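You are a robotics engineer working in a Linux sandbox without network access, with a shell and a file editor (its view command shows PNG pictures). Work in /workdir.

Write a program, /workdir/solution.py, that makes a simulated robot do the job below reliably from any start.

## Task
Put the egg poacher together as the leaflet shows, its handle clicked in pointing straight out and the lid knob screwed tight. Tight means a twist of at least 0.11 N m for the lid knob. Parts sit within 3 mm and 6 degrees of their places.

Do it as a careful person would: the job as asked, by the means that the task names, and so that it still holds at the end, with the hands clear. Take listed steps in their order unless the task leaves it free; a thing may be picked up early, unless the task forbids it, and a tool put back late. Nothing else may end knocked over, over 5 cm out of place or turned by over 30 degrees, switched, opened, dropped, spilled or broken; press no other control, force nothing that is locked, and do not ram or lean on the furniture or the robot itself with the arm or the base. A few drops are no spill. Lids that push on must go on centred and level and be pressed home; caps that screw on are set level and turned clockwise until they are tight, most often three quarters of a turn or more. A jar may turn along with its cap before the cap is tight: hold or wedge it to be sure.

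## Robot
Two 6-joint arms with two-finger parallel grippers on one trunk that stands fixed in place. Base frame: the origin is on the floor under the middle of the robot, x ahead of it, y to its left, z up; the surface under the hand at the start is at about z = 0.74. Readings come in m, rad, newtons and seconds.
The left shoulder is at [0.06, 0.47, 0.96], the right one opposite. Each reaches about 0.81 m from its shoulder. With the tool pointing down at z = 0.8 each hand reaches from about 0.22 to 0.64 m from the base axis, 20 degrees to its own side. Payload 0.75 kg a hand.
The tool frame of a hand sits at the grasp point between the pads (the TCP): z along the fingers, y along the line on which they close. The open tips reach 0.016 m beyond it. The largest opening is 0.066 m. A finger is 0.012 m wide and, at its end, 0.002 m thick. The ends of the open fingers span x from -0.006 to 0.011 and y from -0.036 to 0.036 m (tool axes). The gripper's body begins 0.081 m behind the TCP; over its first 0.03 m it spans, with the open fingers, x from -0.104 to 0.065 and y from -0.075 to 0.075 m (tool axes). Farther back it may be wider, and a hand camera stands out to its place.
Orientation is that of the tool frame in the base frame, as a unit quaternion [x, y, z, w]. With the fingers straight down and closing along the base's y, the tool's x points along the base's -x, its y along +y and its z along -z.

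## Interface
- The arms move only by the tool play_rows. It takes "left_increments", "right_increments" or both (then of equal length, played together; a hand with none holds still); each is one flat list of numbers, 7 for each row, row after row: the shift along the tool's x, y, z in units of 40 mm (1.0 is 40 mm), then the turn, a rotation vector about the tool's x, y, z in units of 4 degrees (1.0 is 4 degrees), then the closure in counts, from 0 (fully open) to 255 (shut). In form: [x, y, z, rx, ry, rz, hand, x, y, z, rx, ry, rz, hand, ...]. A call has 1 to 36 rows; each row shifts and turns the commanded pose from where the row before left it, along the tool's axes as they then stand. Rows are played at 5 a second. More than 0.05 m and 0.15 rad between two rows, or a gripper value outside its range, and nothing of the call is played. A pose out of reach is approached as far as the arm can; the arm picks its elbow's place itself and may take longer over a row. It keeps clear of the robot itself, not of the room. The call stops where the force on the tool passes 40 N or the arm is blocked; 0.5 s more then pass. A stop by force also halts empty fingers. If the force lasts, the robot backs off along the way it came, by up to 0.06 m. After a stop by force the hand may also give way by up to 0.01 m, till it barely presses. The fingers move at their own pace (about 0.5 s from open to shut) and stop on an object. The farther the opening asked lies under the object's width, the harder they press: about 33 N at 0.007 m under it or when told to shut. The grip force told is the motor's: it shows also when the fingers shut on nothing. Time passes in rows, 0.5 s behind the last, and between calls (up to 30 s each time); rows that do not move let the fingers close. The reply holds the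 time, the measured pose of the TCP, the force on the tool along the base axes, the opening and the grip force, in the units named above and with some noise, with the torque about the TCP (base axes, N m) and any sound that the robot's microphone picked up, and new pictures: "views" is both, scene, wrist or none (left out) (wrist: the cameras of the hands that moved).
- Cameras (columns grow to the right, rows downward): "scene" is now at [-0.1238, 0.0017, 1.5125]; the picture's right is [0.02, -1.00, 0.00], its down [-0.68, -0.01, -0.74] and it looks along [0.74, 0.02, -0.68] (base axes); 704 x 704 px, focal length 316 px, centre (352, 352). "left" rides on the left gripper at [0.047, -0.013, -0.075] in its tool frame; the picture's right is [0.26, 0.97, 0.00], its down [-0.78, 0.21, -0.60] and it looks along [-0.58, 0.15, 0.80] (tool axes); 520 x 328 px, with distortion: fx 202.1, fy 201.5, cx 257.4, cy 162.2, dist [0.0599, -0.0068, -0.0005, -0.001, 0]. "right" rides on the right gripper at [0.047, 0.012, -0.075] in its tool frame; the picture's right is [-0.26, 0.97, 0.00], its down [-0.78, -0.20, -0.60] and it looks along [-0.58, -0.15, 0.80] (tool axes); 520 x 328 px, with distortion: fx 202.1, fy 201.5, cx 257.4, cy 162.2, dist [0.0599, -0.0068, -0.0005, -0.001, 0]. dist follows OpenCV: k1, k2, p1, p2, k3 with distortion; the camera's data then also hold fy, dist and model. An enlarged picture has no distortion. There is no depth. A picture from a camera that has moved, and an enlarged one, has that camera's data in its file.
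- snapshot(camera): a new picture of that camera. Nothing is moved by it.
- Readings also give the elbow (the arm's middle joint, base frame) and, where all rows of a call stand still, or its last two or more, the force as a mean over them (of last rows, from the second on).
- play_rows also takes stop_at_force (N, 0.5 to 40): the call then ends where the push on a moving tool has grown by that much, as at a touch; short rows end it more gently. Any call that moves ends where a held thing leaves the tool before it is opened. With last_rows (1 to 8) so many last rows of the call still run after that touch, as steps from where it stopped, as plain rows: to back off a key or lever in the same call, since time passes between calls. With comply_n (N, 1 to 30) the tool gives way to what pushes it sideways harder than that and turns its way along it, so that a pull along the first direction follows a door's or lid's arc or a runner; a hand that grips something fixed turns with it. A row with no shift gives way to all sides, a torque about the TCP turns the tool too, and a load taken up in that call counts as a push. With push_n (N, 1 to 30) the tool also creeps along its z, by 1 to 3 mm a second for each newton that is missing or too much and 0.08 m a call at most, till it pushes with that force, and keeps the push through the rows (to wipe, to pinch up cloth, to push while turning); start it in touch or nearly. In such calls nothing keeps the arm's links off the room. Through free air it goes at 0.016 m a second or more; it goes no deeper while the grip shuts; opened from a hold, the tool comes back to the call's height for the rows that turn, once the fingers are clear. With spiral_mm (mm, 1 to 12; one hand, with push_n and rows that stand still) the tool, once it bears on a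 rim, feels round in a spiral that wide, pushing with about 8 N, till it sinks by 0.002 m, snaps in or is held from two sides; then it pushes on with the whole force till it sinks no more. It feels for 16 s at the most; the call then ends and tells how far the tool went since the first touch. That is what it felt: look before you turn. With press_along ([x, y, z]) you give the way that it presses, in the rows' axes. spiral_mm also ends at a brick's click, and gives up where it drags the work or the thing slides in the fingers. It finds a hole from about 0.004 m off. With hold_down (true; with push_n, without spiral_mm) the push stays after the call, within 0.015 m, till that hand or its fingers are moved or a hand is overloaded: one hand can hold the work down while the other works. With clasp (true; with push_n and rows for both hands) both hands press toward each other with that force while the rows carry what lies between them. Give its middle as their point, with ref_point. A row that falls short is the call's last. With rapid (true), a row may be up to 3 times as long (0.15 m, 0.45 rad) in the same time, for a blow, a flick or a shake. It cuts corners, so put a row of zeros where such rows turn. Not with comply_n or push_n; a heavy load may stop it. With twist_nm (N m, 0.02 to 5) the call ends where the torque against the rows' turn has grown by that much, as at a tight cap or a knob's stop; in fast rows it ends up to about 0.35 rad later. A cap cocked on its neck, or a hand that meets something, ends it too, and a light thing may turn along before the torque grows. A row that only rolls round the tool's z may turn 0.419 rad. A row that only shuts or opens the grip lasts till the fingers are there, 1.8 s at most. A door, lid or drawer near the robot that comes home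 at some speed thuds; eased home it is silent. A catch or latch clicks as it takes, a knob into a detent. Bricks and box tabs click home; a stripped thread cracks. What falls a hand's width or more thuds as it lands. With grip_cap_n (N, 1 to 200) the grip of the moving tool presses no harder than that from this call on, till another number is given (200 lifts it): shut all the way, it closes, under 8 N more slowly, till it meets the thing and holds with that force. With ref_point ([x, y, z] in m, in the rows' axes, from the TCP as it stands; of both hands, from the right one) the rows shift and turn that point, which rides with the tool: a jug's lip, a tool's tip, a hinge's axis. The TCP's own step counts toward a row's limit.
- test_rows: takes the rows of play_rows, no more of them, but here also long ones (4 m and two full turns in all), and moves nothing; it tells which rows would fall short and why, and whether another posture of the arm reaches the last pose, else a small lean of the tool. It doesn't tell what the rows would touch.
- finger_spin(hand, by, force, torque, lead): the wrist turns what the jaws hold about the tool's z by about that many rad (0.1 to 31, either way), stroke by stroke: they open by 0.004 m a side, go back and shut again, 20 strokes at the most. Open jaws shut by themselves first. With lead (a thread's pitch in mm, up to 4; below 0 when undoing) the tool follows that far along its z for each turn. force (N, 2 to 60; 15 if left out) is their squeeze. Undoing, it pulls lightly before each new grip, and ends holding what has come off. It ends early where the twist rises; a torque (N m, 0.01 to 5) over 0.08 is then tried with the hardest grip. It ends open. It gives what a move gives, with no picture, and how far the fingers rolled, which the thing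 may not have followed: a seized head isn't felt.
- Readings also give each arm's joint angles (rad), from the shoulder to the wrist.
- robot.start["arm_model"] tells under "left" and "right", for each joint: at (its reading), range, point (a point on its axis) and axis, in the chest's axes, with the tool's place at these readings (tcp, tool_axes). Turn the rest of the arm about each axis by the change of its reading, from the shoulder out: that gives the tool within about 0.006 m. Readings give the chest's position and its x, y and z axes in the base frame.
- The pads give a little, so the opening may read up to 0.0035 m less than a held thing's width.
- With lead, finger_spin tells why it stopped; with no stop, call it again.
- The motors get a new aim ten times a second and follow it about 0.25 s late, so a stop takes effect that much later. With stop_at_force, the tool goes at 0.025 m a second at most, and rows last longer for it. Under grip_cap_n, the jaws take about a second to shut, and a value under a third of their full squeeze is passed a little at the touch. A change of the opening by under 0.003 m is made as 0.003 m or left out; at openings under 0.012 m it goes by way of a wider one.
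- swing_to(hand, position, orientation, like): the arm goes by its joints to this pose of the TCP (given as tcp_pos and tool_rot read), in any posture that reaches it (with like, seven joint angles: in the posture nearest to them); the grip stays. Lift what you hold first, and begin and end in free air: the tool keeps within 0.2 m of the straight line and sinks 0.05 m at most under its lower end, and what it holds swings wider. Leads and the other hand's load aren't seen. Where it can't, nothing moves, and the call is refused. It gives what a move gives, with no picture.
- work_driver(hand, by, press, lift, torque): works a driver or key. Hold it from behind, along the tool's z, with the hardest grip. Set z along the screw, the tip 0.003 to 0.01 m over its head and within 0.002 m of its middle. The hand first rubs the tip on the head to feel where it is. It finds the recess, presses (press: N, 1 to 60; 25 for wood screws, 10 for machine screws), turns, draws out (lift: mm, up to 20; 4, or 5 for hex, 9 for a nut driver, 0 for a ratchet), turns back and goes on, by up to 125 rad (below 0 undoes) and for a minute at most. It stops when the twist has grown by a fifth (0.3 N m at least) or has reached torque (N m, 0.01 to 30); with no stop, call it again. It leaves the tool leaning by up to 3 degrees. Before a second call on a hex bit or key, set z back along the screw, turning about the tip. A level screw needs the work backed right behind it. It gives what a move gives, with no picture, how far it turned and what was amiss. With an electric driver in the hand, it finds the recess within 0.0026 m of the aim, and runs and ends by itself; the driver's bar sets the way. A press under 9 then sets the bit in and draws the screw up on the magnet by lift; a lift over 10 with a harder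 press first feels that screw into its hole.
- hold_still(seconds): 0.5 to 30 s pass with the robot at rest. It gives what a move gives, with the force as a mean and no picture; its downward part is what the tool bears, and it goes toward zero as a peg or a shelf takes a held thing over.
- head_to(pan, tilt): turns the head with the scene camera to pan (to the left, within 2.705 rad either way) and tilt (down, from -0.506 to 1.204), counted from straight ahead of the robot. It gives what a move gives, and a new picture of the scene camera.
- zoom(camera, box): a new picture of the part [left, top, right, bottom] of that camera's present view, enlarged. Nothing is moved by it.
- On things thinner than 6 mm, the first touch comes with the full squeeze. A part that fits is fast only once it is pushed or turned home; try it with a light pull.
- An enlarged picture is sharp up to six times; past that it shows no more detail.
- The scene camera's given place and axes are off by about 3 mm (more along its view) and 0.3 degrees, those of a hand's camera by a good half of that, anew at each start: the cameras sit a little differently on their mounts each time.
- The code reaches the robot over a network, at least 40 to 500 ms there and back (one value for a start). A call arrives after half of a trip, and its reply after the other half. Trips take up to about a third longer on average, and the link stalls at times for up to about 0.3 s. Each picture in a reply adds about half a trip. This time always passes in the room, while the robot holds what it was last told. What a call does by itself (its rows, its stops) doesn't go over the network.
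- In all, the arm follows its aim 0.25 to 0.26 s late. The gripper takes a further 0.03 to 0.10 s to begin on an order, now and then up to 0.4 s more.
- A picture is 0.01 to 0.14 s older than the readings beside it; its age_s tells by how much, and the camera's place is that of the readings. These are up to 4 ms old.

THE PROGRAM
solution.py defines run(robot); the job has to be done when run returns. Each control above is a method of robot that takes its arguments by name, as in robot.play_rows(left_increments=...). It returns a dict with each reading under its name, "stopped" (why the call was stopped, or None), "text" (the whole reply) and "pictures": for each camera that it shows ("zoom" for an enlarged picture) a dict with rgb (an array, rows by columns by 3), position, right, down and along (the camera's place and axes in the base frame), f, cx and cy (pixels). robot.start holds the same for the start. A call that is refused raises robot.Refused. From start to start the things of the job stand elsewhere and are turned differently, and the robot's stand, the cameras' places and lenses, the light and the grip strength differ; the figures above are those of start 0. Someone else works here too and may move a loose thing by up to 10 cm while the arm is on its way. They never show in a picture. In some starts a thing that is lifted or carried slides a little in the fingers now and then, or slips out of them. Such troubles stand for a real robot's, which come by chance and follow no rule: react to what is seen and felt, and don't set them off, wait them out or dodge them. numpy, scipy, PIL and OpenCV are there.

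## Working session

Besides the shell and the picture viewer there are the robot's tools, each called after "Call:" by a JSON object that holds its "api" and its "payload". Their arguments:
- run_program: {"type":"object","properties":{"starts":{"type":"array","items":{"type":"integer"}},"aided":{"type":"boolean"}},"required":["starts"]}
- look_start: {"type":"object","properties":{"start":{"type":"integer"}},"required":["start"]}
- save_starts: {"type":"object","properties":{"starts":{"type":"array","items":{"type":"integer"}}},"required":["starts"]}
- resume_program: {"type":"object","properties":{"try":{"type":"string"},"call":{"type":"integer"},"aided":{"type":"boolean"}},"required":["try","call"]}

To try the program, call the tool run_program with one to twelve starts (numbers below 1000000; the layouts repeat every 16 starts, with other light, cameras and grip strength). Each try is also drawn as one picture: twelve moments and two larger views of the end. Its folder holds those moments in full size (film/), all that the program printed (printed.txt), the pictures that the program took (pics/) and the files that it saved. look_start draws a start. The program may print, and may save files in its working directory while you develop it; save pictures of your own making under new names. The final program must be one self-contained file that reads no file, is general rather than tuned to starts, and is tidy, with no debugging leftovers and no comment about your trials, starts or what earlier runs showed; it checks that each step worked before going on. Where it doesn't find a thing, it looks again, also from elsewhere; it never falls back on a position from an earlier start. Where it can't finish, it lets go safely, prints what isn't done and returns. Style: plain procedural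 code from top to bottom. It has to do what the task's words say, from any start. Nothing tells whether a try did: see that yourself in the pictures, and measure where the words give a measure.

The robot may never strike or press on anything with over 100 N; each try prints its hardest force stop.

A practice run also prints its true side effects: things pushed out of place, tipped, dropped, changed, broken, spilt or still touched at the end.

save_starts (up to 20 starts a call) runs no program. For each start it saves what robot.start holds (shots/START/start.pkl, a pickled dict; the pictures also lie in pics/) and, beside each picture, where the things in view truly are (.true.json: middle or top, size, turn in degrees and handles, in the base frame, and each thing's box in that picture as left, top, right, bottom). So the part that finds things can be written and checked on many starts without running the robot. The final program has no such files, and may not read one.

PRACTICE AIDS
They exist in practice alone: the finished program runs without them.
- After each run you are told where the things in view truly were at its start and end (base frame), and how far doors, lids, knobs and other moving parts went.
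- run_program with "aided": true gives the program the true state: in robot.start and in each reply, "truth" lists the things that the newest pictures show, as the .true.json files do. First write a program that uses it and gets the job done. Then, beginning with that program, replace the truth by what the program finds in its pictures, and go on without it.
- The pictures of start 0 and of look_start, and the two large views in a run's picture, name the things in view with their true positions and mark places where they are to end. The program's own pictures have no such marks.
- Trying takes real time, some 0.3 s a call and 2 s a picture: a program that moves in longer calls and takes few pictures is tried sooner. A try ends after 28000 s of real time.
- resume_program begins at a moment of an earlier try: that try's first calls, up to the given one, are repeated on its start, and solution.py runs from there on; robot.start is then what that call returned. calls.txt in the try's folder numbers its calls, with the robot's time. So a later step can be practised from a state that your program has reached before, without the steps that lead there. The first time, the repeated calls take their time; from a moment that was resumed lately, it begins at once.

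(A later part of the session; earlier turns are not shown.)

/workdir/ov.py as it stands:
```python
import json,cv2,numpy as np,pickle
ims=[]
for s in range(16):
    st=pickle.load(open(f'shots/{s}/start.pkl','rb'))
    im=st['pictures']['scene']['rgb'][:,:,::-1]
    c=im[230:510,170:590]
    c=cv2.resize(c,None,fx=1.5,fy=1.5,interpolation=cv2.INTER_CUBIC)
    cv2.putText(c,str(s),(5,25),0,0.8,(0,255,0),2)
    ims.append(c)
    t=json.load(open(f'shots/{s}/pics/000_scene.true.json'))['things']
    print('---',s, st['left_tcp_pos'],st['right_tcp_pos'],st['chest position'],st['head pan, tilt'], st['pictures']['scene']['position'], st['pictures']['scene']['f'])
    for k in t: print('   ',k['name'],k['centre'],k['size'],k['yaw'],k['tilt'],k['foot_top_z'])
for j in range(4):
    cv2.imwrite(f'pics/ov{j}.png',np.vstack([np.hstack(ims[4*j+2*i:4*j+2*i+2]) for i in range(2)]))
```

```bash
cd /workdir; grep -v "^taken\|times; it" runs/003_start0/printed.txt | cut -c1-420; ls runs/003_start0/pics | grep png | tr '\n' ' '
```

```text
/workdir/runs/003_start0 ['.link', 'solution.py', 'printed.txt', 'pics'] True 3.13.15 (main, Aug  5 2026, 12:25:43) [GCC 15.3.0]
left t 3.0 to [0.35 0.45 1.  ] err mm [ 1.8 -1.1 -0.9] deg [-0.3438  0.2292  0.2292] None [5.5, -0.5, 0.4] [0.068, -0.194, 0.0, 1.99, 0.007, 1.347, 0.07]
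time: 3.0
left_tcp_pos: [0.3518, 0.4489, 0.9991]
left_tool_rot: [-0.002, 1.0, -0.003, -0.002]
left_ft_force: [5.5, -0.5, 0.4]
left_ft_torque: [0.05, -0.19, -0.02]
left_opening: 0.066
left_grip_force: 0.0
left_joint angles: [0.068, -0.194, 0.0, 1.99, 0.007, 1.347, 0.07]
left_elbow: [0.0611, 0.47, 1.266]
right_tcp_pos: [0.3677, -0.1966, 1.0184]
right_tool_rot: [-0.003, 1.0, -0.005, -0.005]
right_ft_force: [-0.7, -0.5, 0.4]
right_ft_torque: [0.04, 0.0, 0.01]
right_opening: 0.066
right_grip_force: 0.1
right_joint angles: [0.726, 0.192, 0.0, 1.463, 0.0, 1.503, 0.721]
right_elbow: [0.147, -0.3931, 1.243]
left joints allow a turn about the tool's z of: [2.967, -2.967]
chest position: [-0.0003, 0.0, 0.9599]
chest axes: [[1.0, 0.0, 0.0], [0.0, 1.0, 0.0], [0.0, 0.0, 1.0]]
head pan, tilt: [0.021, 0.742]
{'stopped': None, 'time': 3.0, 'left_tcp_pos': [0.3518, 0.4489, 0.9991], 'left_tool_rot': [-0.002, 1.0, -0.003, -0.002], 'left_ft_force': [5.5, -0.5, 0.4], 'left_ft_torque': [0.05, -0.19, -0.02], 'left_opening': 0.066, 'left_grip_force': 0.0, 'left_joint angles': [0.068, -0.194, 0.0, 1.99, 0.007, 1.347, 0.07], 'left_elbow': [0.0611, 0.47, 1.266], 'right_tcp_pos': [0.3677, -0.1966, 1.0184], 'right_tool_rot': [-0.003, 
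left t 4.1 to [0.35 0.45 1.  ] err mm [ 1.6 -1.2 -1. ] deg [-0.3438  0.2292  0.2292] None [5.6, 0.3, 0.6] [0.068, -0.194, 0.0, 1.991, 0.007, 1.347, 0.068]
left t 5.2 to [0.35 0.45 1.  ] err mm [ 1.4 -1.2 -1.1] deg [-0.3438  0.2292  0.2292] None [5.1, -0.3, -0.1] [0.068, -0.194, 0.0, 1.991, 0.007, 1.349, 0.068]
left t 6.3 to [0.35 0.45 1.  ] err mm [ 1.2 -1.3 -1.2] deg [-0.3438  0.2292  0.2292] None [5.0, -0.7, -0.1] [0.068, -0.195, 0.0, 1.991, 0.007, 1.349, 0.068]
right t 9.4 to [ 0.35 -0.5   1.  ] err mm [ 0.3  0.7 -1.7] deg [0.6875 0.5729 0.    ] None [4.8, -0.6, 1.4] [-0.108, -0.19, 0.0, 1.988, 0.01, 1.354, -0.11]
right t 10.6 to [ 0.35 -0.5   1.  ] err mm [ 0.2  0.7 -1.7] deg [0.6875 0.5729 0.1146] None [3.9, 0.7, 0.9] [-0.108, -0.19, 0.0, 1.988, 0.01, 1.354, -0.113]
right t 11.7 to [ 0.35 -0.5   1.  ] err mm [ 0.1  0.6 -1.8] deg [0.6875 0.5729 0.1146] None [4.9, 0.4, 0.4] [-0.108, -0.19, 0.0, 1.99, 0.01, 1.354, -0.113]
right t 15.4 to [ 0.35 -0.5   0.95] err mm [0.4 0.4 3.1] deg [ 0.573  -0.3438  0.    ] None [-0.4, 0.1, 2.4] [-0.108, -0.152, 0.0, 2.108, 0.012, 1.183, -0.113]
right t 19.1 to [ 0.59 -0.17  0.95] err mm [-21.4 -30.5   2.2] deg [ 0.4056 -0.2433 -8.7601] None [-4.5, -2.2, -0.2] [0.487, 1.018, 0.0, 0.265, 0.003, 1.854, -0.934]
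right t 21.1 to [ 0.59 -0.17  0.9 ] err mm [-23.2 -31.6 -14.1] deg [-0.6489  1.4599 -8.7596] None [14.2, 7.9, -0.3] [0.487, 0.955, 0.0, 0.616, 0.002, 1.6, -0.934]
right t 23.5 to [ 0.59 -0.17  0.95] err mm [-21.5 -30.6   1.9] deg [ 0.4056 -0.2433 -8.7601] None [-4.3, -2.0, -0.8] [0.487, 1.012, 0.0, 0.278, 0.002, 1.847, -0.934]
right t 29.8 to [ 0.59 -0.19  0.95] err mm [-25.3 -28.8 -13.9] deg [-0.6486  1.4594 -7.8648] None [11.0, 5.8, 1.2] [0.461, 0.892, 0.0, 0.567, 0.003, 1.71, 2.169]
right t 31.6 to [ 0.59 -0.19  0.9 ] err mm [-26.7 -29.  -14.2] deg [-0.6486  1.2971 -8.1881] None [14.4, 7.1, -1.2] [0.461, 0.873, 0.0, 0.77, 0.003, 1.524, 2.175]
right t 34.0 to [ 0.59 -0.19  0.95] err mm [-25.8 -29.   -0.3] deg [ 0.1621  0.     -8.1885] None [-11.2, -6.6, -1.9] [0.461, 0.85, 0.0, 0.599, 0.003, 1.688, 2.175]
right t 36.4 to [ 0.425 -0.33   0.95 ] err mm [-43.   -2.3  -3.4] deg [-0.0811  0.4056 -8.4368] None [5.1, 1.9, 0.4] [0.401, 0.044, 0.0, 1.906, 0.003, 1.199, 2.117]
right t 38.7 to [ 0.425 -0.33   0.86 ] err mm [-42.1  -2.2   3.7] deg [ 0.4867 -0.4867 -8.4368] None [0.1, 0.4, 2.8] [0.401, 0.173, 0.0, 2.049, 0.005, 0.909, 2.115]
right t 41.3 to [ 0.425 -0.33   0.95 ] err mm [-46.9  -5.   -7. ] deg [-0.2434  0.8923 -8.4367] None [1.9, 0.4, -3.0] [0.4, 0.04, 0.0, 1.922, 0.005, 1.196, 2.114]
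right t 45.0 to [ 0.39  -0.246  0.95 ] err mm [-33.3  -3.2   0.6] deg [ 0.1147  0.1147 -8.604 ] None [-2.6, -2.3, 0.7] [0.639, 0.096, 0.0, 1.824, 0.003, 1.223, 0.787]
right t 47.2 to [ 0.39  -0.246  0.84 ] err mm [-29.6  -0.4   4.6] deg [ 0.5736 -0.5736 -8.6039] None [0.4, 0.4, 2.7] [0.639, 0.274, 0.0, 1.977, 0.003, 0.88, 0.785]
right t 50.0 to [ 0.39  -0.246  0.95 ] err mm [-33.   -3.1  -8.8] deg [-0.4589  0.6883 -8.4896] None [0.3, 0.7, -4.3] [0.639, 0.117, 0.0, 1.829, 0.002, 1.211, 0.785]
right t 51.7 to [ 0.4   -0.134  0.95 ] err mm [-16.5  -5.2  -0.1] deg [ 0.2295 -0.1147 -8.1467] None [-4.8, -5.3, -0.9] [0.796, 0.391, 0.0, 1.398, 0.002, 1.349, 0.937]
right t 54.0 to [ 0.4   -0.134  0.84 ] err mm [-13.7  -2.2   5.3] deg [ 0.4589 -0.4589 -8.261 ] None [0.4, 0.7, 2.8] [0.796, 0.525, 0.0, 1.55, 0.0, 1.058, 0.941]
right t 56.9 to [ 0.4   -0.134  0.95 ] err mm [-16.6  -5.3 -12. ] deg [-1.0325  0.8031 -8.375 ] None [1.2, 1.5, -3.5] [0.796, 0.417, 0.0, 1.398, 0.0, 1.349, 0.941]
right t 60.9 to [ 0.68 -0.49  0.95] err mm [-71.1 -39.5  -3.1] deg [ 0.5736  0.2294 -8.6039] None [-11.4, 0.4, -1.1] [-0.112, 0.78, 0.0, 0.738, 0.012, 1.628, 0.038]
right t 62.9 to [ 0.68 -0.49  0.9 ] err mm [-69.9 -39.3  -2.8] deg [ 0.6883  0.3441 -8.7182] None [5.0, -1.8, 1.9] [-0.112, 0.796, 0.0, 0.876, 0.012, 1.477, 0.038]
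000_left.png 000_right.png 000_scene.png 010_scene.png 011_zoom.png 012_zoom.png 013_zoom.png 018_right.png 019_zoom.png 024_right.png 025_zoom.png 030_right.png 031_zoom.png 036_right.png 037_zoom.png 042_right.png 043_zoom.png 049_right.png 050_zoom.png 
```

View /workdir/runs/003_start0/pics/011_zoom.png

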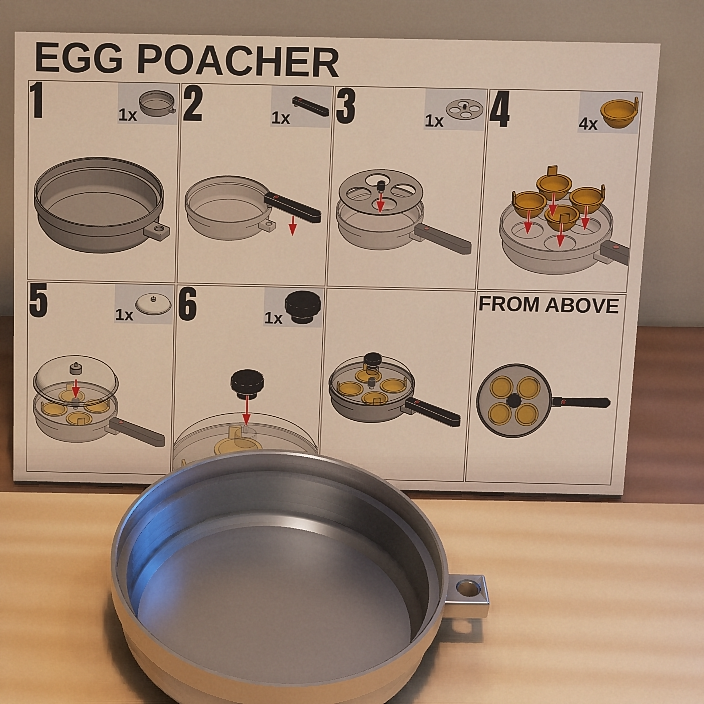

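```bash
cd /workdir; cat > mont.py <<'EOF'
import sys,cv2,numpy as np,os
def mont(files,out,cols=3,w=None):
    ims=[cv2.imread(f) if isinstance(f,str) else f for f in files]
    H=max(i.shape[0] for i in ims);W=max(i.shape[1] for i in ims)
    if w: 
        ims=[cv2.resize(i,None,fx=w/i.shape[1],fy=w/i.shape[1],interpolation=cv2.INTER_AREA) for i in ims]
        H=max(i.shape[0] for i in ims);W=max(i.shape[1] for i in ims)
    rows=(len(ims)+cols-1)//cols
    o=np.zeros((rows*H,cols*W,3),np.uint8)
    for k,i in enumerate(ims):
        y,x=k//cols*H,k%cols*W
        o[y:y+i.shape[0],x:x+i.shape[1]]=i
        if isinstance(files[k],str): cv2.putText(o,os.path.basename(files[k])[:-4],(x+3,y+13),0,0.45,(0,255,0),1)
    cv2.imwrite(out,o)
if __name__=='__main__':
    mont(sys.argv[4:],sys.argv[1],int(sys.argv[2]),int(sys.argv[3]) or None)
EOF
cd runs/003_start0/pics; python3 /workdir/mont.py /workdir/pics/m.png 2 0 018_right.png 024_right.png 030_right.png 036_right.png 042_right.png 049_right.png; python3 /workdir/mont.py /workdir/pics/m2.png 2 600 012_zoom.png 013_zoom.png
```

```text
(no output)
```

View /workdir/pics/m.png

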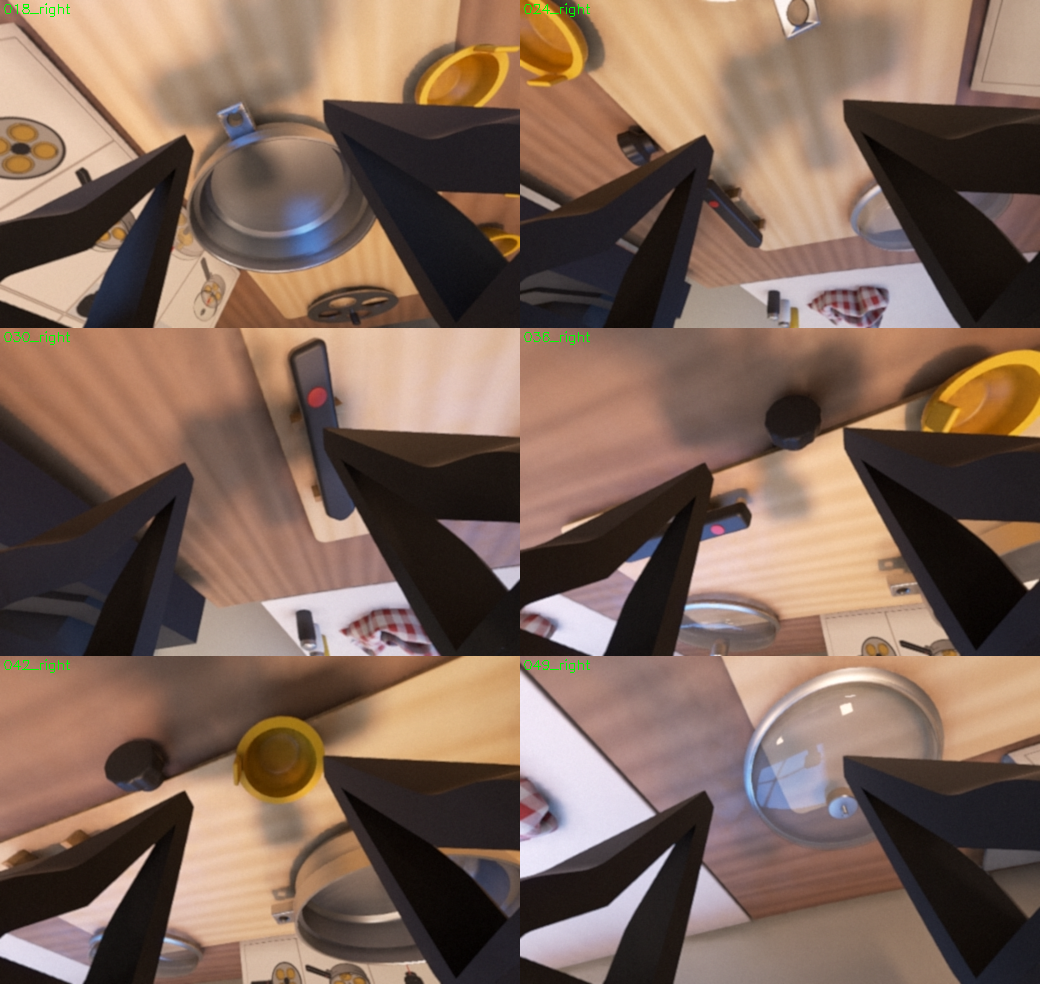

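View /workdir/pics/m2.png

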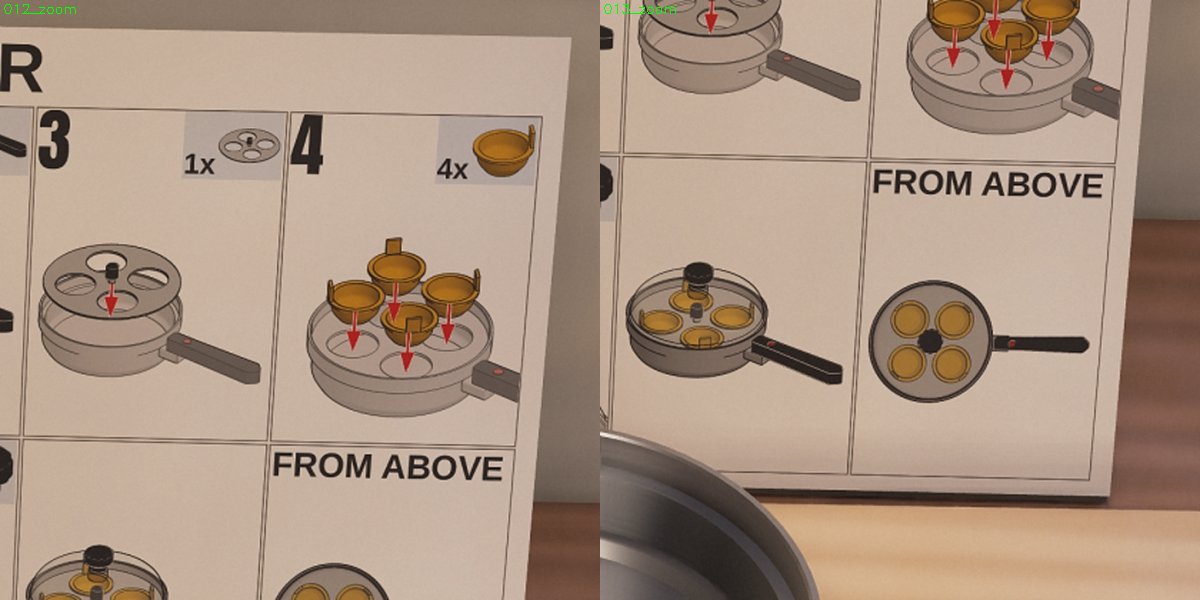

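```bash
cd /workdir
cat > lib.py <<'EOF'
import numpy as np, pickle, os, sys
from scipy.spatial.transform import Rotation as Rot
np.set_printoptions(precision=4,suppress=True,linewidth=200)
SH={'left':np.array([0.06,0.47,0.96]),'right':np.array([0.06,-0.47,0.96])}
def pose(r,h): return np.array(r[h+'_tcp_pos']), Rot.from_quat(r[h+'_tool_rot'])
def down(yaw,tilt=0,az=None):
    R=Rot.from_euler('z',yaw,degrees=True)*Rot.from_quat([0,1,0,0])
    az=np.radians(yaw if az is None else az)
    return Rot.from_rotvec(np.radians(tilt)*np.array([np.sin(az),-np.cos(az),0]))*R
def wrist_dist(h,p,R): return np.linalg.norm(np.array(p)-0.2*R.apply([0,0,1])-SH[h])
def azim(h,p): return np.degrees(np.arctan2(p[1]-SH[h][1],p[0]-SH[h][0]))
def auto(h,p,yaw,lim=0.585):
    for t in range(0,70):
        R=down(yaw,t,azim(h,p))
        if wrist_dist(h,p,R)<lim: return R
    raise ValueError
def rows(p0,R0,p1,R1,g,step=0.03,astep=0.12,n=None,tail=0):
    rv=(R0.inv()*R1).as_rotvec()
    n=n or max(1,int(np.ceil(max(np.linalg.norm(p1-p0)/step,np.linalg.norm(rv)/astep))))
    out=[]
    for i in range(n):
        Ri=R0*Rot.from_rotvec(rv*i/n)
        out+=list(Ri.inv().apply((p1-p0)/n)/0.04)+list(np.degrees(rv/n)/4)+[g]
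    out+=[0,0,0,0,0,0,g]*tail
    return [float(v) for v in out]
class Bot:
    def __init__(s,robot):
        s.robot=robot; s.r=robot.start
        s.cmd={h:pose(s.r,h) for h in SH}; s.g={h:0 for h in SH}; s.log=[]
    def go(s,h,p=None,R=None,g=None,step=0.03,astep=0.12,n=None,tail=0,**k):
        p=s.cmd[h][0] if p is None else np.array(p,float)
        R=s.cmd[h][1] if R is None else R
        if g is not None: s.g[h]=g
        k.setdefault('views','none')
        r=s.r=s.robot.play_rows(**{h+'_increments':rows(*s.cmd[h],p,R,s.g[h],step,astep,n,tail)},**k)
        s.cmd[h]=(p,R)
        q,Q=pose(r,h)
        extra=[l for l in r['text'].split('\n') if not l.startswith(('left','right','chest','head','time'))]
        print(h,'t',r['time'],'to',p,'err mm',((q-p)*1000).round(1),'deg',np.degrees((Q*R.inv()).as_rotvec()).round(1),r['stopped'],'F',r[h+'_ft_force'],'op',r[h+'_opening'],extra)
        return r
    def keep(s,r,name):
        pickle.dump({'r':{k:v for k,v in s.r.items() if k!='pictures'},'pic':list(r['pictures'].values())[0],'truth':r.get('truth'),'cmd':{h:(c[0],c[1].as_quat()) for h,c in s.cmd.items()}},open(name+'.pkl','wb'))
    def snap(s,cam,name=None):
        r=s.robot.snapshot(camera=cam)
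        if name: s.keep(r,name)
        return r['pictures'][cam]
    def zoom(s,cam,box,name=None):
        r=s.robot.zoom(camera=cam,box=[float(b) for b in box])
        if name: s.keep(r,name)
        return r['pictures']['zoom']
def proj(c,P):
    d=np.asarray(P,float)-c['position']
    z=d@c['along']; x=d@c['right']/z; y=d@c['down']/z
    if 'dist' in c:
        k1,k2,p1,p2,k3=c['dist']; r2=x*x+y*y; f=1+k1*r2+k2*r2*r2
        x,y=x*f+2*p1*x*y+p2*(r2+2*x*x), y*f+p1*(r2+2*y*y)+2*p2*x*y
    return np.stack([c['cx']+c['f']*x,c['cy']+c.get('fy',c['f'])*y],-1)
EOF
cat > solution.py <<'EOF'
import sys; sys.path.insert(0,'/workdir')
from lib import *
def run(robot):
    b=Bot(robot)
    b.go('left',[0.25,0.55,1.05],down(0))
    b.go('right',[0.25,-0.55,1.05],down(0))
    sc=b.snap('scene','scene')
    T={t['name']+str(i):np.array(t['centre']) for i,t in enumerate(robot.start['truth'])}
    for k,c in T.items():
        if 'board' in k: continue
        u=proj(sc,c); w=45 if ('cup' in k or 'knob' in k) else 45
        b.zoom('scene',[u[0]-w,u[1]-w,u[0]+w,u[1]+w],k.replace(' ','_'))
    C=np.array([0.59,-0.075,0.81])
    a=azim('right',C); d=np.array([np.cos(np.radians(a)),np.sin(np.radians(a)),0])
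    yaw=a-90
    G=C-0.1*d
    b.go('right',G+[0,0,0.08],down(yaw),tail=2)
    b.snap('right','hover')
    b.go('right',G+[0,0,-0.008],down(yaw),step=0.015,tail=2)
    b.snap('right','low')
    u=proj(sc,C); box=[u[0]-58,u[1]-58,u[0]+58,u[1]+58]
    b.zoom('scene',box,'low_s')
    b.go('right',g=255,tail=2)
    b.zoom('scene',box,'shut_s')
    b.go('right',G+[0,0,-0.008]-0.1*d,step=0.01,tail=2)
    b.zoom('scene',box,'pulled_s')
    b.go('right',g=0,tail=2)
    b.go('right',G+[0,0,0.1]-0.1*d)
    b.snap('scene')
EOF
```

```text
(no output)
```

Call:
{"api": "run_program", "payload": {"starts": [0], "aided": true}}

```text
start 0: the program ran to its end; ended at 33 s after 24 calls; force stops 0; side effects: none; picture: runs/004_start0/film.png
truly, at the start (base frame, m): poacher insert middle [0.562, 0.318, 0.766], turned -122.0 degrees; poaching cup middle [0.426, 0.056, 0.774], turned 170.0 degrees; poaching cup middle [0.325, 0.166, 0.762], turned 41.0 degrees; poaching cup middle [0.33, -0.002, 0.762], turned 60.0 degrees; poaching cup middle [0.403, -0.134, 0.774], turned -114.0 degrees; glass poacher lid middle [0.683, -0.492, 0.782], turned -144.0 degrees; lid knob middle [0.373, -0.246, 0.757], turned -115.0 degrees; pan handle middle [0.425, -0.388, 0.775], turned -90.0 degrees; beech pastry board middle [0.55, -0.12, 0.756], turned -90.0 degrees; poacher pan middle [0.59, -0.088, 0.781], turned -90.0 degrees
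truly, at the end (base frame, m): poacher insert middle [0.562, 0.318, 0.766], turned -122.0 degrees; poaching cup middle [0.426, 0.056, 0.774], turned 170.0 degrees; poaching cup middle [0.325, 0.166, 0.762], turned 41.0 degrees; poaching cup middle [0.33, -0.002, 0.762], turned 60.0 degrees; poaching cup middle [0.373, -0.142, 0.767], turned -138.0 degrees; glass poacher lid middle [0.683, -0.492, 0.782], turned -144.0 degrees; lid knob middle [0.373, -0.246, 0.757], turned -115.0 degrees; pan handle middle [0.425, -0.388, 0.775], turned -90.0 degrees; poacher pan middle [0.509, -0.15, 0.781], turned -91.0 degrees; beech pastry board middle [0.55, -0.12, 0.756], turned -90.0 degrees; leaflet middle [0.823, -0.112, 0.873], turned -91.0 degrees
left t 3.8 to [0.25 0.55 1.05] err mm [-1.8 -0.3 -6.4] deg [-1.4  0.5 -0.1] None F [0.7, 0.2, -3.5] op 0.066 []
right t 7.3 to [ 0.25 -0.55  1.05] err mm [ 0.9 -0.4 -3. ] deg [ 0.8 -0.1  0. ] None F [1.8, -0.5, 0.3] op 0.066 []
right t 18.0 to [ 0.5098 -0.1348  0.89  ] err mm [-0.  -0.1  1.6] deg [ 0.3 -0.   0.3] None F [-9.4, -6.9, -0.8] op 0.066 []
right t 21.0 to [ 0.5098 -0.1348  0.802 ] err mm [2.2 1.7 5.3] deg [ 0.6 -0.4  0.2] None F [2.0, 0.0, 3.2] op 0.066 []
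right t 24.1 to [ 0.5098 -0.1348  0.802 ] err mm [1.9 1.3 3.1] deg [ 0.4 -0.3  0.4] None F [-3.8, -3.2, 3.4] op 0.0109 []
right t 27.9 to [ 0.4296 -0.1945  0.802 ] err mm [ 2.8  3.9 -0.7] deg [ 0.5 -0.3 -0.2] None F [9.5, 7.2, 1.0] op 0.0106 []
right t 30.4 to [ 0.4296 -0.1945  0.802 ] err mm [-1.1  0.9 -3.4] deg [-0.1  0.4 -0.1] None F [1.6, 0.7, -2.1] op 0.066 []
right t 32.1 to [ 0.4296 -0.1945  0.91  ] err mm [ -2.9  -0.8 -11.8] deg [-0.7  1.2 -0. ] None F [0.7, 1.0, -4.1] op 0.066 []
```

```bash
cd /workdir/runs/004_start0/pics; ls *.png | tr '\n' ' '; python3 /workdir/mont.py /workdir/pics/m.png 2 600 004_zoom.png 009_zoom.png 012_zoom.png 020_zoom.png;  python3 /workdir/mont.py /workdir/pics/m2.png 2 0 014_right.png 016_right.png
```

```text
000_left.png 000_right.png 000_scene.png 004_scene.png 005_zoom.png 006_zoom.png 007_zoom.png 008_zoom.png 009_zoom.png 010_zoom.png 011_zoom.png 012_zoom.png 013_zoom.png 017_right.png 019_right.png 020_zoom.png 023_zoom.png 025_zoom.png 029_scene.png [ WARN:0@0.009] global loadsave.cpp:275 findDecoder imread_('004_zoom.png'): can't open/read file: check file path/integrity
Traceback (most recent call last):
  File "/workdir/mont.py", line 16, in <module>
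    mont(sys.argv[4:],sys.argv[1],int(sys.argv[2]),int(sys.argv[3]) or None)
    ~~~~^^^^^^^^^^^^^^^^^^^^^^^^^^^^^^^^^^^^^^^^^^^^^^^^^^^^^^^^^^^^^^^^^^^^
  File "/workdir/mont.py", line 4, in mont
    H=max(i.shape[0] for i in ims);W=max(i.shape[1] for i in ims)
  File "/workdir/mont.py", line 4, in <genexpr>
    H=max(i.shape[0] for i in ims);W=max(i.shape[1] for i in ims)
          ^^^^^^^
AttributeError: 'NoneType' object has no attribute 'shape'
[ WARN:0@0.007] global loadsave.cpp:275 findDecoder imread_('014_right.png'): can't open/read file: check file path/integrity
[ WARN:0@0.007] global loadsave.cpp:275 findDecoder imread_('016_right.png'): can't open/read file: check file path/integrity
Traceback (most recent call last):
  File "/workdir/mont.py", line 16, in <module>
    mont(sys.argv[4:],sys.argv[1],int(sys.argv[2]),int(sys.argv[3]) or None)
    ~~~~^^^^^^^^^^^^^^^^^^^^^^^^^^^^^^^^^^^^^^^^^^^^^^^^^^^^^^^^^^^^^^^^^^^^
  File "/workdir/mont.py", line 4, in mont
    H=max(i.shape[0] for i in ims);W=max(i.shape[1] for i in ims)
  File "/workdir/mont.py", line 4, in <genexpr>
    H=max(i.shape[0] for i in ims);W=max(i.shape[1] for i in ims)
          ^^^^^^^
AttributeError: 'NoneType' object has no attribute 'shape'
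```

View /workdir/pics/m.png

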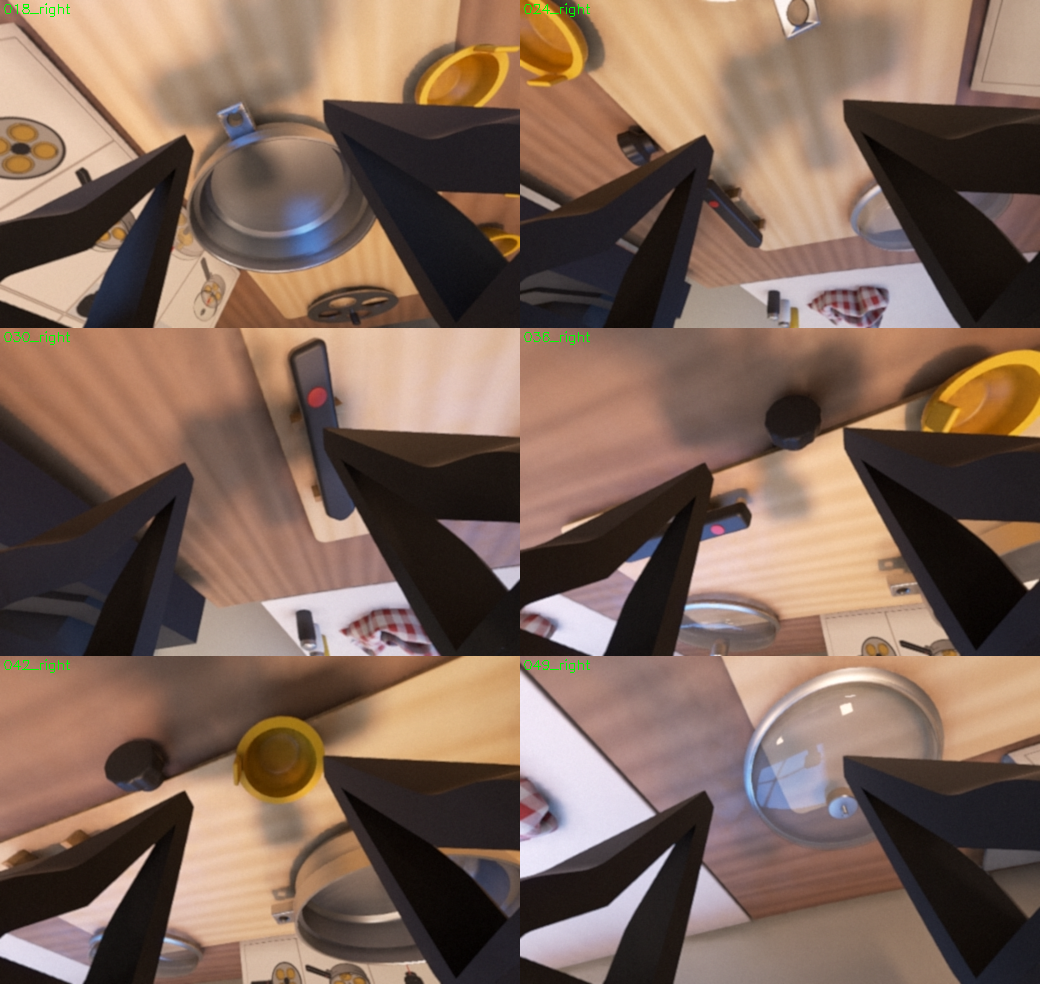

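```bash
cd /workdir/runs/004_start0/pics; python3 /workdir/mont.py /workdir/pics/m.png 2 600 005_zoom.png 010_zoom.png 013_zoom.png 023_zoom.png;  python3 /workdir/mont.py /workdir/pics/m2.png 2 0 017_right.png 019_right.png; ls ..
```

```text
calls.txt
film
film.png
glass_poacher_lid5.pkl
hover.pkl
lid_knob6.pkl
low.pkl
low_s.pkl
pan_handle7.pkl
pics
poacher_insert0.pkl
poacher_pan9.pkl
poaching_cup1.pkl
poaching_cup2.pkl
poaching_cup3.pkl
poaching_cup4.pkl
printed.txt
pulled_s.pkl
scene.pkl
shut_s.pkl
solution.py
```

View /workdir/pics/m.png

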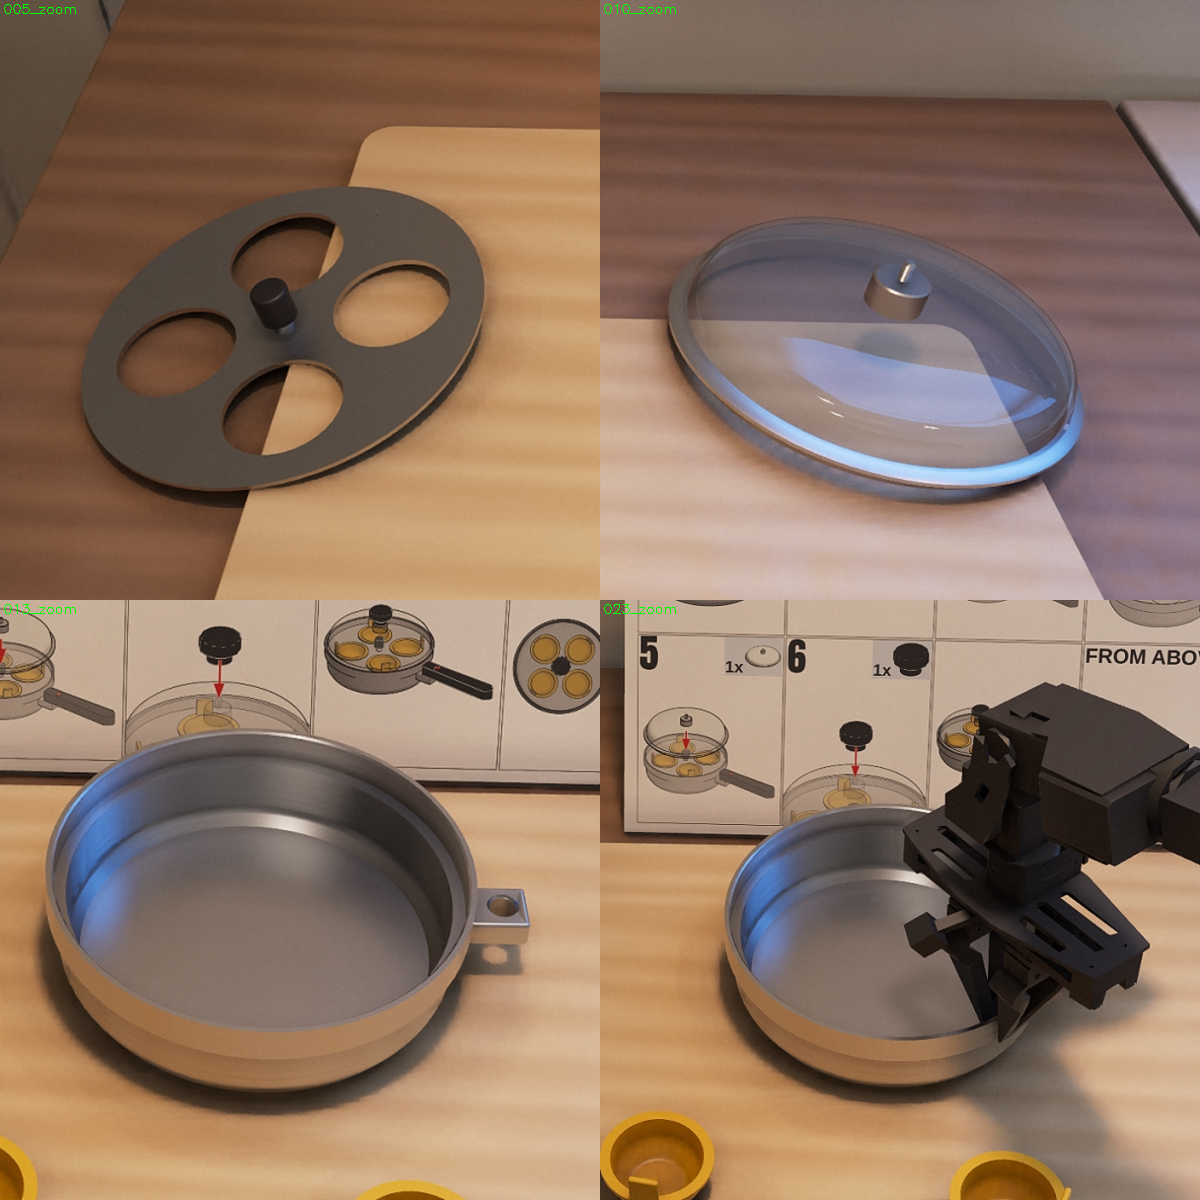

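```bash
cd /workdir
cat > solution.py <<'EOF'
import sys; sys.path.insert(0,'/workdir')
from lib import *
def run(robot):
    b=Bot(robot)
    b.go('left',[0.25,0.55,1.05],down(0))
    sc=b.snap('scene','scene')
    # finger shapes
    b.go('right',[0.40,-0.25,0.90],down(0),tail=2)
    for g in (0,80,140,200,255):
        b.go('right',g=g,tail=2)
        b.snap('right','fing_%d'%g)
        if g in(0,255):
            u=proj(sc,[0.40,-0.25,0.94]); b.zoom('scene',[u[0]-50,u[1]-50,u[0]+50,u[1]+50],'side0_%d'%g)
    b.go('right',[0.40,-0.25,0.90],down(90),g=0,tail=2)
    u=proj(sc,[0.40,-0.25,0.94]); b.zoom('scene',[u[0]-50,u[1]-50,u[0]+50,u[1]+50],'side90')
    k=0
    for p,yaw in (([0.50,-0.20,0.92],45),([0.50,-0.20,0.87],45),([0.50,-0.20,0.92],45),([0.45,-0.20,0.90],20),([0.45,-0.10,0.90],0),([0.40,-0.05,0.92],-10),([0.40,-0.25,0.95],45),([0.55,-0.25,0.90],90),([0.55,-0.25,0.90],120),([0.56,-0.10,0.90],37),([0.50,-0.20,0.92],45)):
        b.go('right',p,auto('right',p,yaw),tail=2)
        b.snap('right','cal_r%d'%k); k+=1
    b.go('right',[0.25,-0.55,1.05],down(0))
    k=0
    for p,yaw in (([0.53,0.33,0.90],-15),([0.53,0.33,0.85],-15),([0.53,0.33,0.90],-15),([0.55,0.36,0.90],-80),([0.55,0.26,0.90],60),([0.45,0.05,0.90],-45),([0.50,0.02,0.90],-45)):
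        b.go('left',p,auto('left',p,yaw),tail=2)
        b.snap('left','cal_l%d'%k); k+=1
EOF
```

```text
(no output)
```

Call:
{"api": "run_program", "payload": {"starts": [0]}}

```text
start 0: the program ran to its end; ended at 87 s after 54 calls; force stops 0; side effects: none; picture: runs/005_start0/film.png
truly, at the start (base frame, m): poacher insert middle [0.562, 0.318, 0.766], turned -122.0 degrees; poaching cup middle [0.426, 0.056, 0.774], turned 170.0 degrees; poaching cup middle [0.325, 0.166, 0.762], turned 41.0 degrees; poaching cup middle [0.33, -0.002, 0.762], turned 60.0 degrees; poaching cup middle [0.403, -0.134, 0.774], turned -114.0 degrees; glass poacher lid middle [0.683, -0.492, 0.782], turned -144.0 degrees; lid knob middle [0.373, -0.246, 0.757], turned -115.0 degrees; pan handle middle [0.425, -0.388, 0.775], turned -90.0 degrees; beech pastry board middle [0.55, -0.12, 0.756], turned -90.0 degrees; poacher pan middle [0.59, -0.088, 0.781], turned -90.0 degrees
truly, at the end (base frame, m): poacher insert middle [0.562, 0.318, 0.766], turned -122.0 degrees; poaching cup middle [0.426, 0.056, 0.774], turned 170.0 degrees; poaching cup middle [0.325, 0.166, 0.762], turned 41.0 degrees; poaching cup middle [0.33, -0.002, 0.762], turned 60.0 degrees; poaching cup middle [0.403, -0.134, 0.774], turned -114.0 degrees; glass poacher lid middle [0.683, -0.492, 0.782], turned -144.0 degrees; lid knob middle [0.373, -0.246, 0.757], turned -115.0 degrees; pan handle middle [0.425, -0.388, 0.775], turned -90.0 degrees; poacher pan middle [0.59, -0.088, 0.781], turned -90.0 degrees; beech pastry board middle [0.55, -0.12, 0.756], turned -90.0 degrees; leaflet middle [0.823, -0.112, 0.873], turned -91.0 degrees; pepper pot middle [0.305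, -0.805, 0.773], turned -90.0 degrees; salt pot middle [0.305, -0.885, 0.773], turned -90.0 degrees
9] deg [ 0.3 -0.1 -0.1] None F [-1.3, -1.4, 0.4] op 0.014 []
right t 18.0 to [ 0.4  -0.25  0.9 ] err mm [0.3 1.2 1.7] deg [0.3 0.  0. ] None F [0.5, 0.1, -0.1] op 0.0 []
right t 23.1 to [ 0.4  -0.25  0.9 ] err mm [0.  0.1 1.4] deg [ 0.1  0.1 -0.2] None F [0.7, 1.1, 1.4] op 0.0659 []
right t 26.4 to [ 0.5  -0.2   0.92] err mm [-1.5 -0.5  1.4] deg [ 0.2 -0.2  0.4] None F [-8.2, -4.7, -1.4] op 0.0659 []
right t 28.7 to [ 0.5  -0.2   0.87] err mm [1.5 1.3 6.4] deg [ 0.4 -0.6  0.3] None F [0.4, 1.0, 1.8] op 0.0659 []
right t 30.9 to [ 0.5  -0.2   0.92] err mm [ -2.6  -1.3 -14. ] deg [-0.7  1.3  0.3] None F [0.9, 1.1, -3.0] op 0.0659 []
right t 33.6 to [ 0.45 -0.2   0.9 ] err mm [-0.8 -0.8 -8.5] deg [-0.5  0.7  0.3] None F [7.3, 4.3, -1.2] op 0.0659 []
right t 36.2 to [ 0.45 -0.1   0.9 ] err mm [-0.4 -0.2  0. ] deg [-0.1  0.   0.1] None F [-1.9, -1.5, 0.9] op 0.0659 []
right t 38.9 to [ 0.4  -0.05  0.92] err mm [-0.2 -0.1 -0.6] deg [-0.1 -0.2  0.5] None F [-6.6, -7.2, -1.6] op 0.0659 []
right t 42.2 to [ 0.4  -0.25  0.95] err mm [ 0.3  1.8 -5.6] deg [-0.5  0.8  0.2] None F [6.6, 5.2, 0.1] op 0.0659 []
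right t 45.5 to [ 0.55 -0.25  0.9 ] err mm [-1.1  0.1  2. ] deg [ 0.3 -0.  -0.1] None F [-9.3, -4.0, -1.4] op 0.0659 []
right t 48.3 to [ 0.55 -0.25  0.9 ] err mm [-0.3  0.   1.8] deg [ 0.2  0.1 -0.2] None F [-7.2, -2.6, -0.4] op 0.0659 []
right t 52.7 to [ 0.56 -0.1   0.9 ] err mm [-0.4 -0.1  1.5] deg [0.1 0.3 0.2] None F [-9.0, -7.1, -0.7] op 0.0659 []
right t 55.3 to [ 0.5  -0.2   0.92] err mm [  0.4   0.  -10.5] deg [-0.4  1.  -0.2] None F [9.1, 6.7, -1.5] op 0.0659 []
right t 59.9 to [ 0.25 -0.55  1.05] err mm [ 0.8  0.5 -2. ] deg [0.7 0.1 0.2] None F [3.0, -0.9, -0.3] op 0.0659 []
left t 63.8 to [0.53 0.33 0.9 ] err mm [-2.1 -0.4  3.1] deg [-0.7 -0.3 -0.1] None F [-7.4, 2.3, -0.3] op 0.066 []
left t 66.0 to [0.53 0.33 0.85] err mm [ 0.9 -1.   6.8] deg [-0.6 -0.3 -0.1] None F [1.3, 0.1, 2.5] op 0.066 []
left t 68.5 to [0.53 0.33 0.9 ] err mm [ -4.3   0.4 -11.7] deg [-0.1  1.6 -0.1] None F [0.7, -0.5, -4.0] op 0.066 []
left t 72.3 to [0.55 0.36 0.9 ] err mm [-2.  -1.1  1.5] deg [-0.7  0.3  0.2] None F [-7.6, 1.5, -0.9] op 0.066 []
left t 78.4 to [0.55 0.26 0.9 ] err mm [-0.5  0.9  2.9] deg [-0.6 -0.1  0.3] None F [-9.5, 4.3, -0.7] op 0.066 []
left t 83.4 to [0.45 0.05 0.9 ] err mm [0.8 0.9 3.2] deg [-0.2 -0.2  0.4] None F [-9.3, 10.2, -2.3] op 0.066 []
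left t 86.0 to [0.5  0.02 0.9 ] err mm [0.5 0.2 5.2] deg [-0.  -0.1  0.2] None F [-2.4, 2.3, 1.5] op 0.066 []
```

```bash
cd /workdir; cat > vis.py <<'EOF'
import numpy as np,cv2,pickle
from lib import *
from mont import mont
def load(f):
    d=pickle.load(open(f,'rb')); return d
def bgr(p): return np.ascontiguousarray(p['rgb'][:,:,::-1])
def circ(r,z,n=72,c=(0,0)):
    a=np.linspace(0,2*np.pi,n,endpoint=False)
    return np.stack([c[0]+r*np.cos(a),c[1]+r*np.sin(a),np.full(n,z)],1)
def draw(im,c,P,col=(0,255,0),s=1):
    d=(np.asarray(P)-c['position'])@c['along']
    for u in proj(c,P)[d>0.01]:
        if abs(u).max()<3000: cv2.circle(im,(int(round((u[0]+.5)*s-.5)),int(round((u[1]+.5)*s-.5))),1,col,-1)
def board():
    L=[]
    for a,b in (((.39,-.55),(.39,.31)),((.71,-.55),(.71,.31)),((.39,-.55),(.71,-.55)),((.39,.31),(.71,.31))):
        L.append(np.linspace([*a,.752],[*b,.752],80))
    return np.vstack(L)
EOF
python3 - <<'EOF'
from vis import *
ims=[]
for k in [0,1,3,4,5,7,8,9]:
    p=load(f'runs/005_start0/cal_r{k}.pkl')['pic']; im=bgr(p)
    draw(im,p,circ(.1025,.81,c=(.59,-.075))); draw(im,p,board(),(255,0,0))
    for c in ((.403,-.134,.78),(.426,.056,.78),(.33,-.002,.768)): draw(im,p,circ(.0315,c[2],24,c[:2]),(0,0,255))
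    ims.append(im)
mont(ims,'pics/m.png',2)
r='runs/005_start0/'
mont([bgr(load(r+f'{n}.pkl')['pic']) for n in ('side0_0','side0_255','side90')],'pics/m2.png',3,450)
EOF
```

```text
(no output)
```

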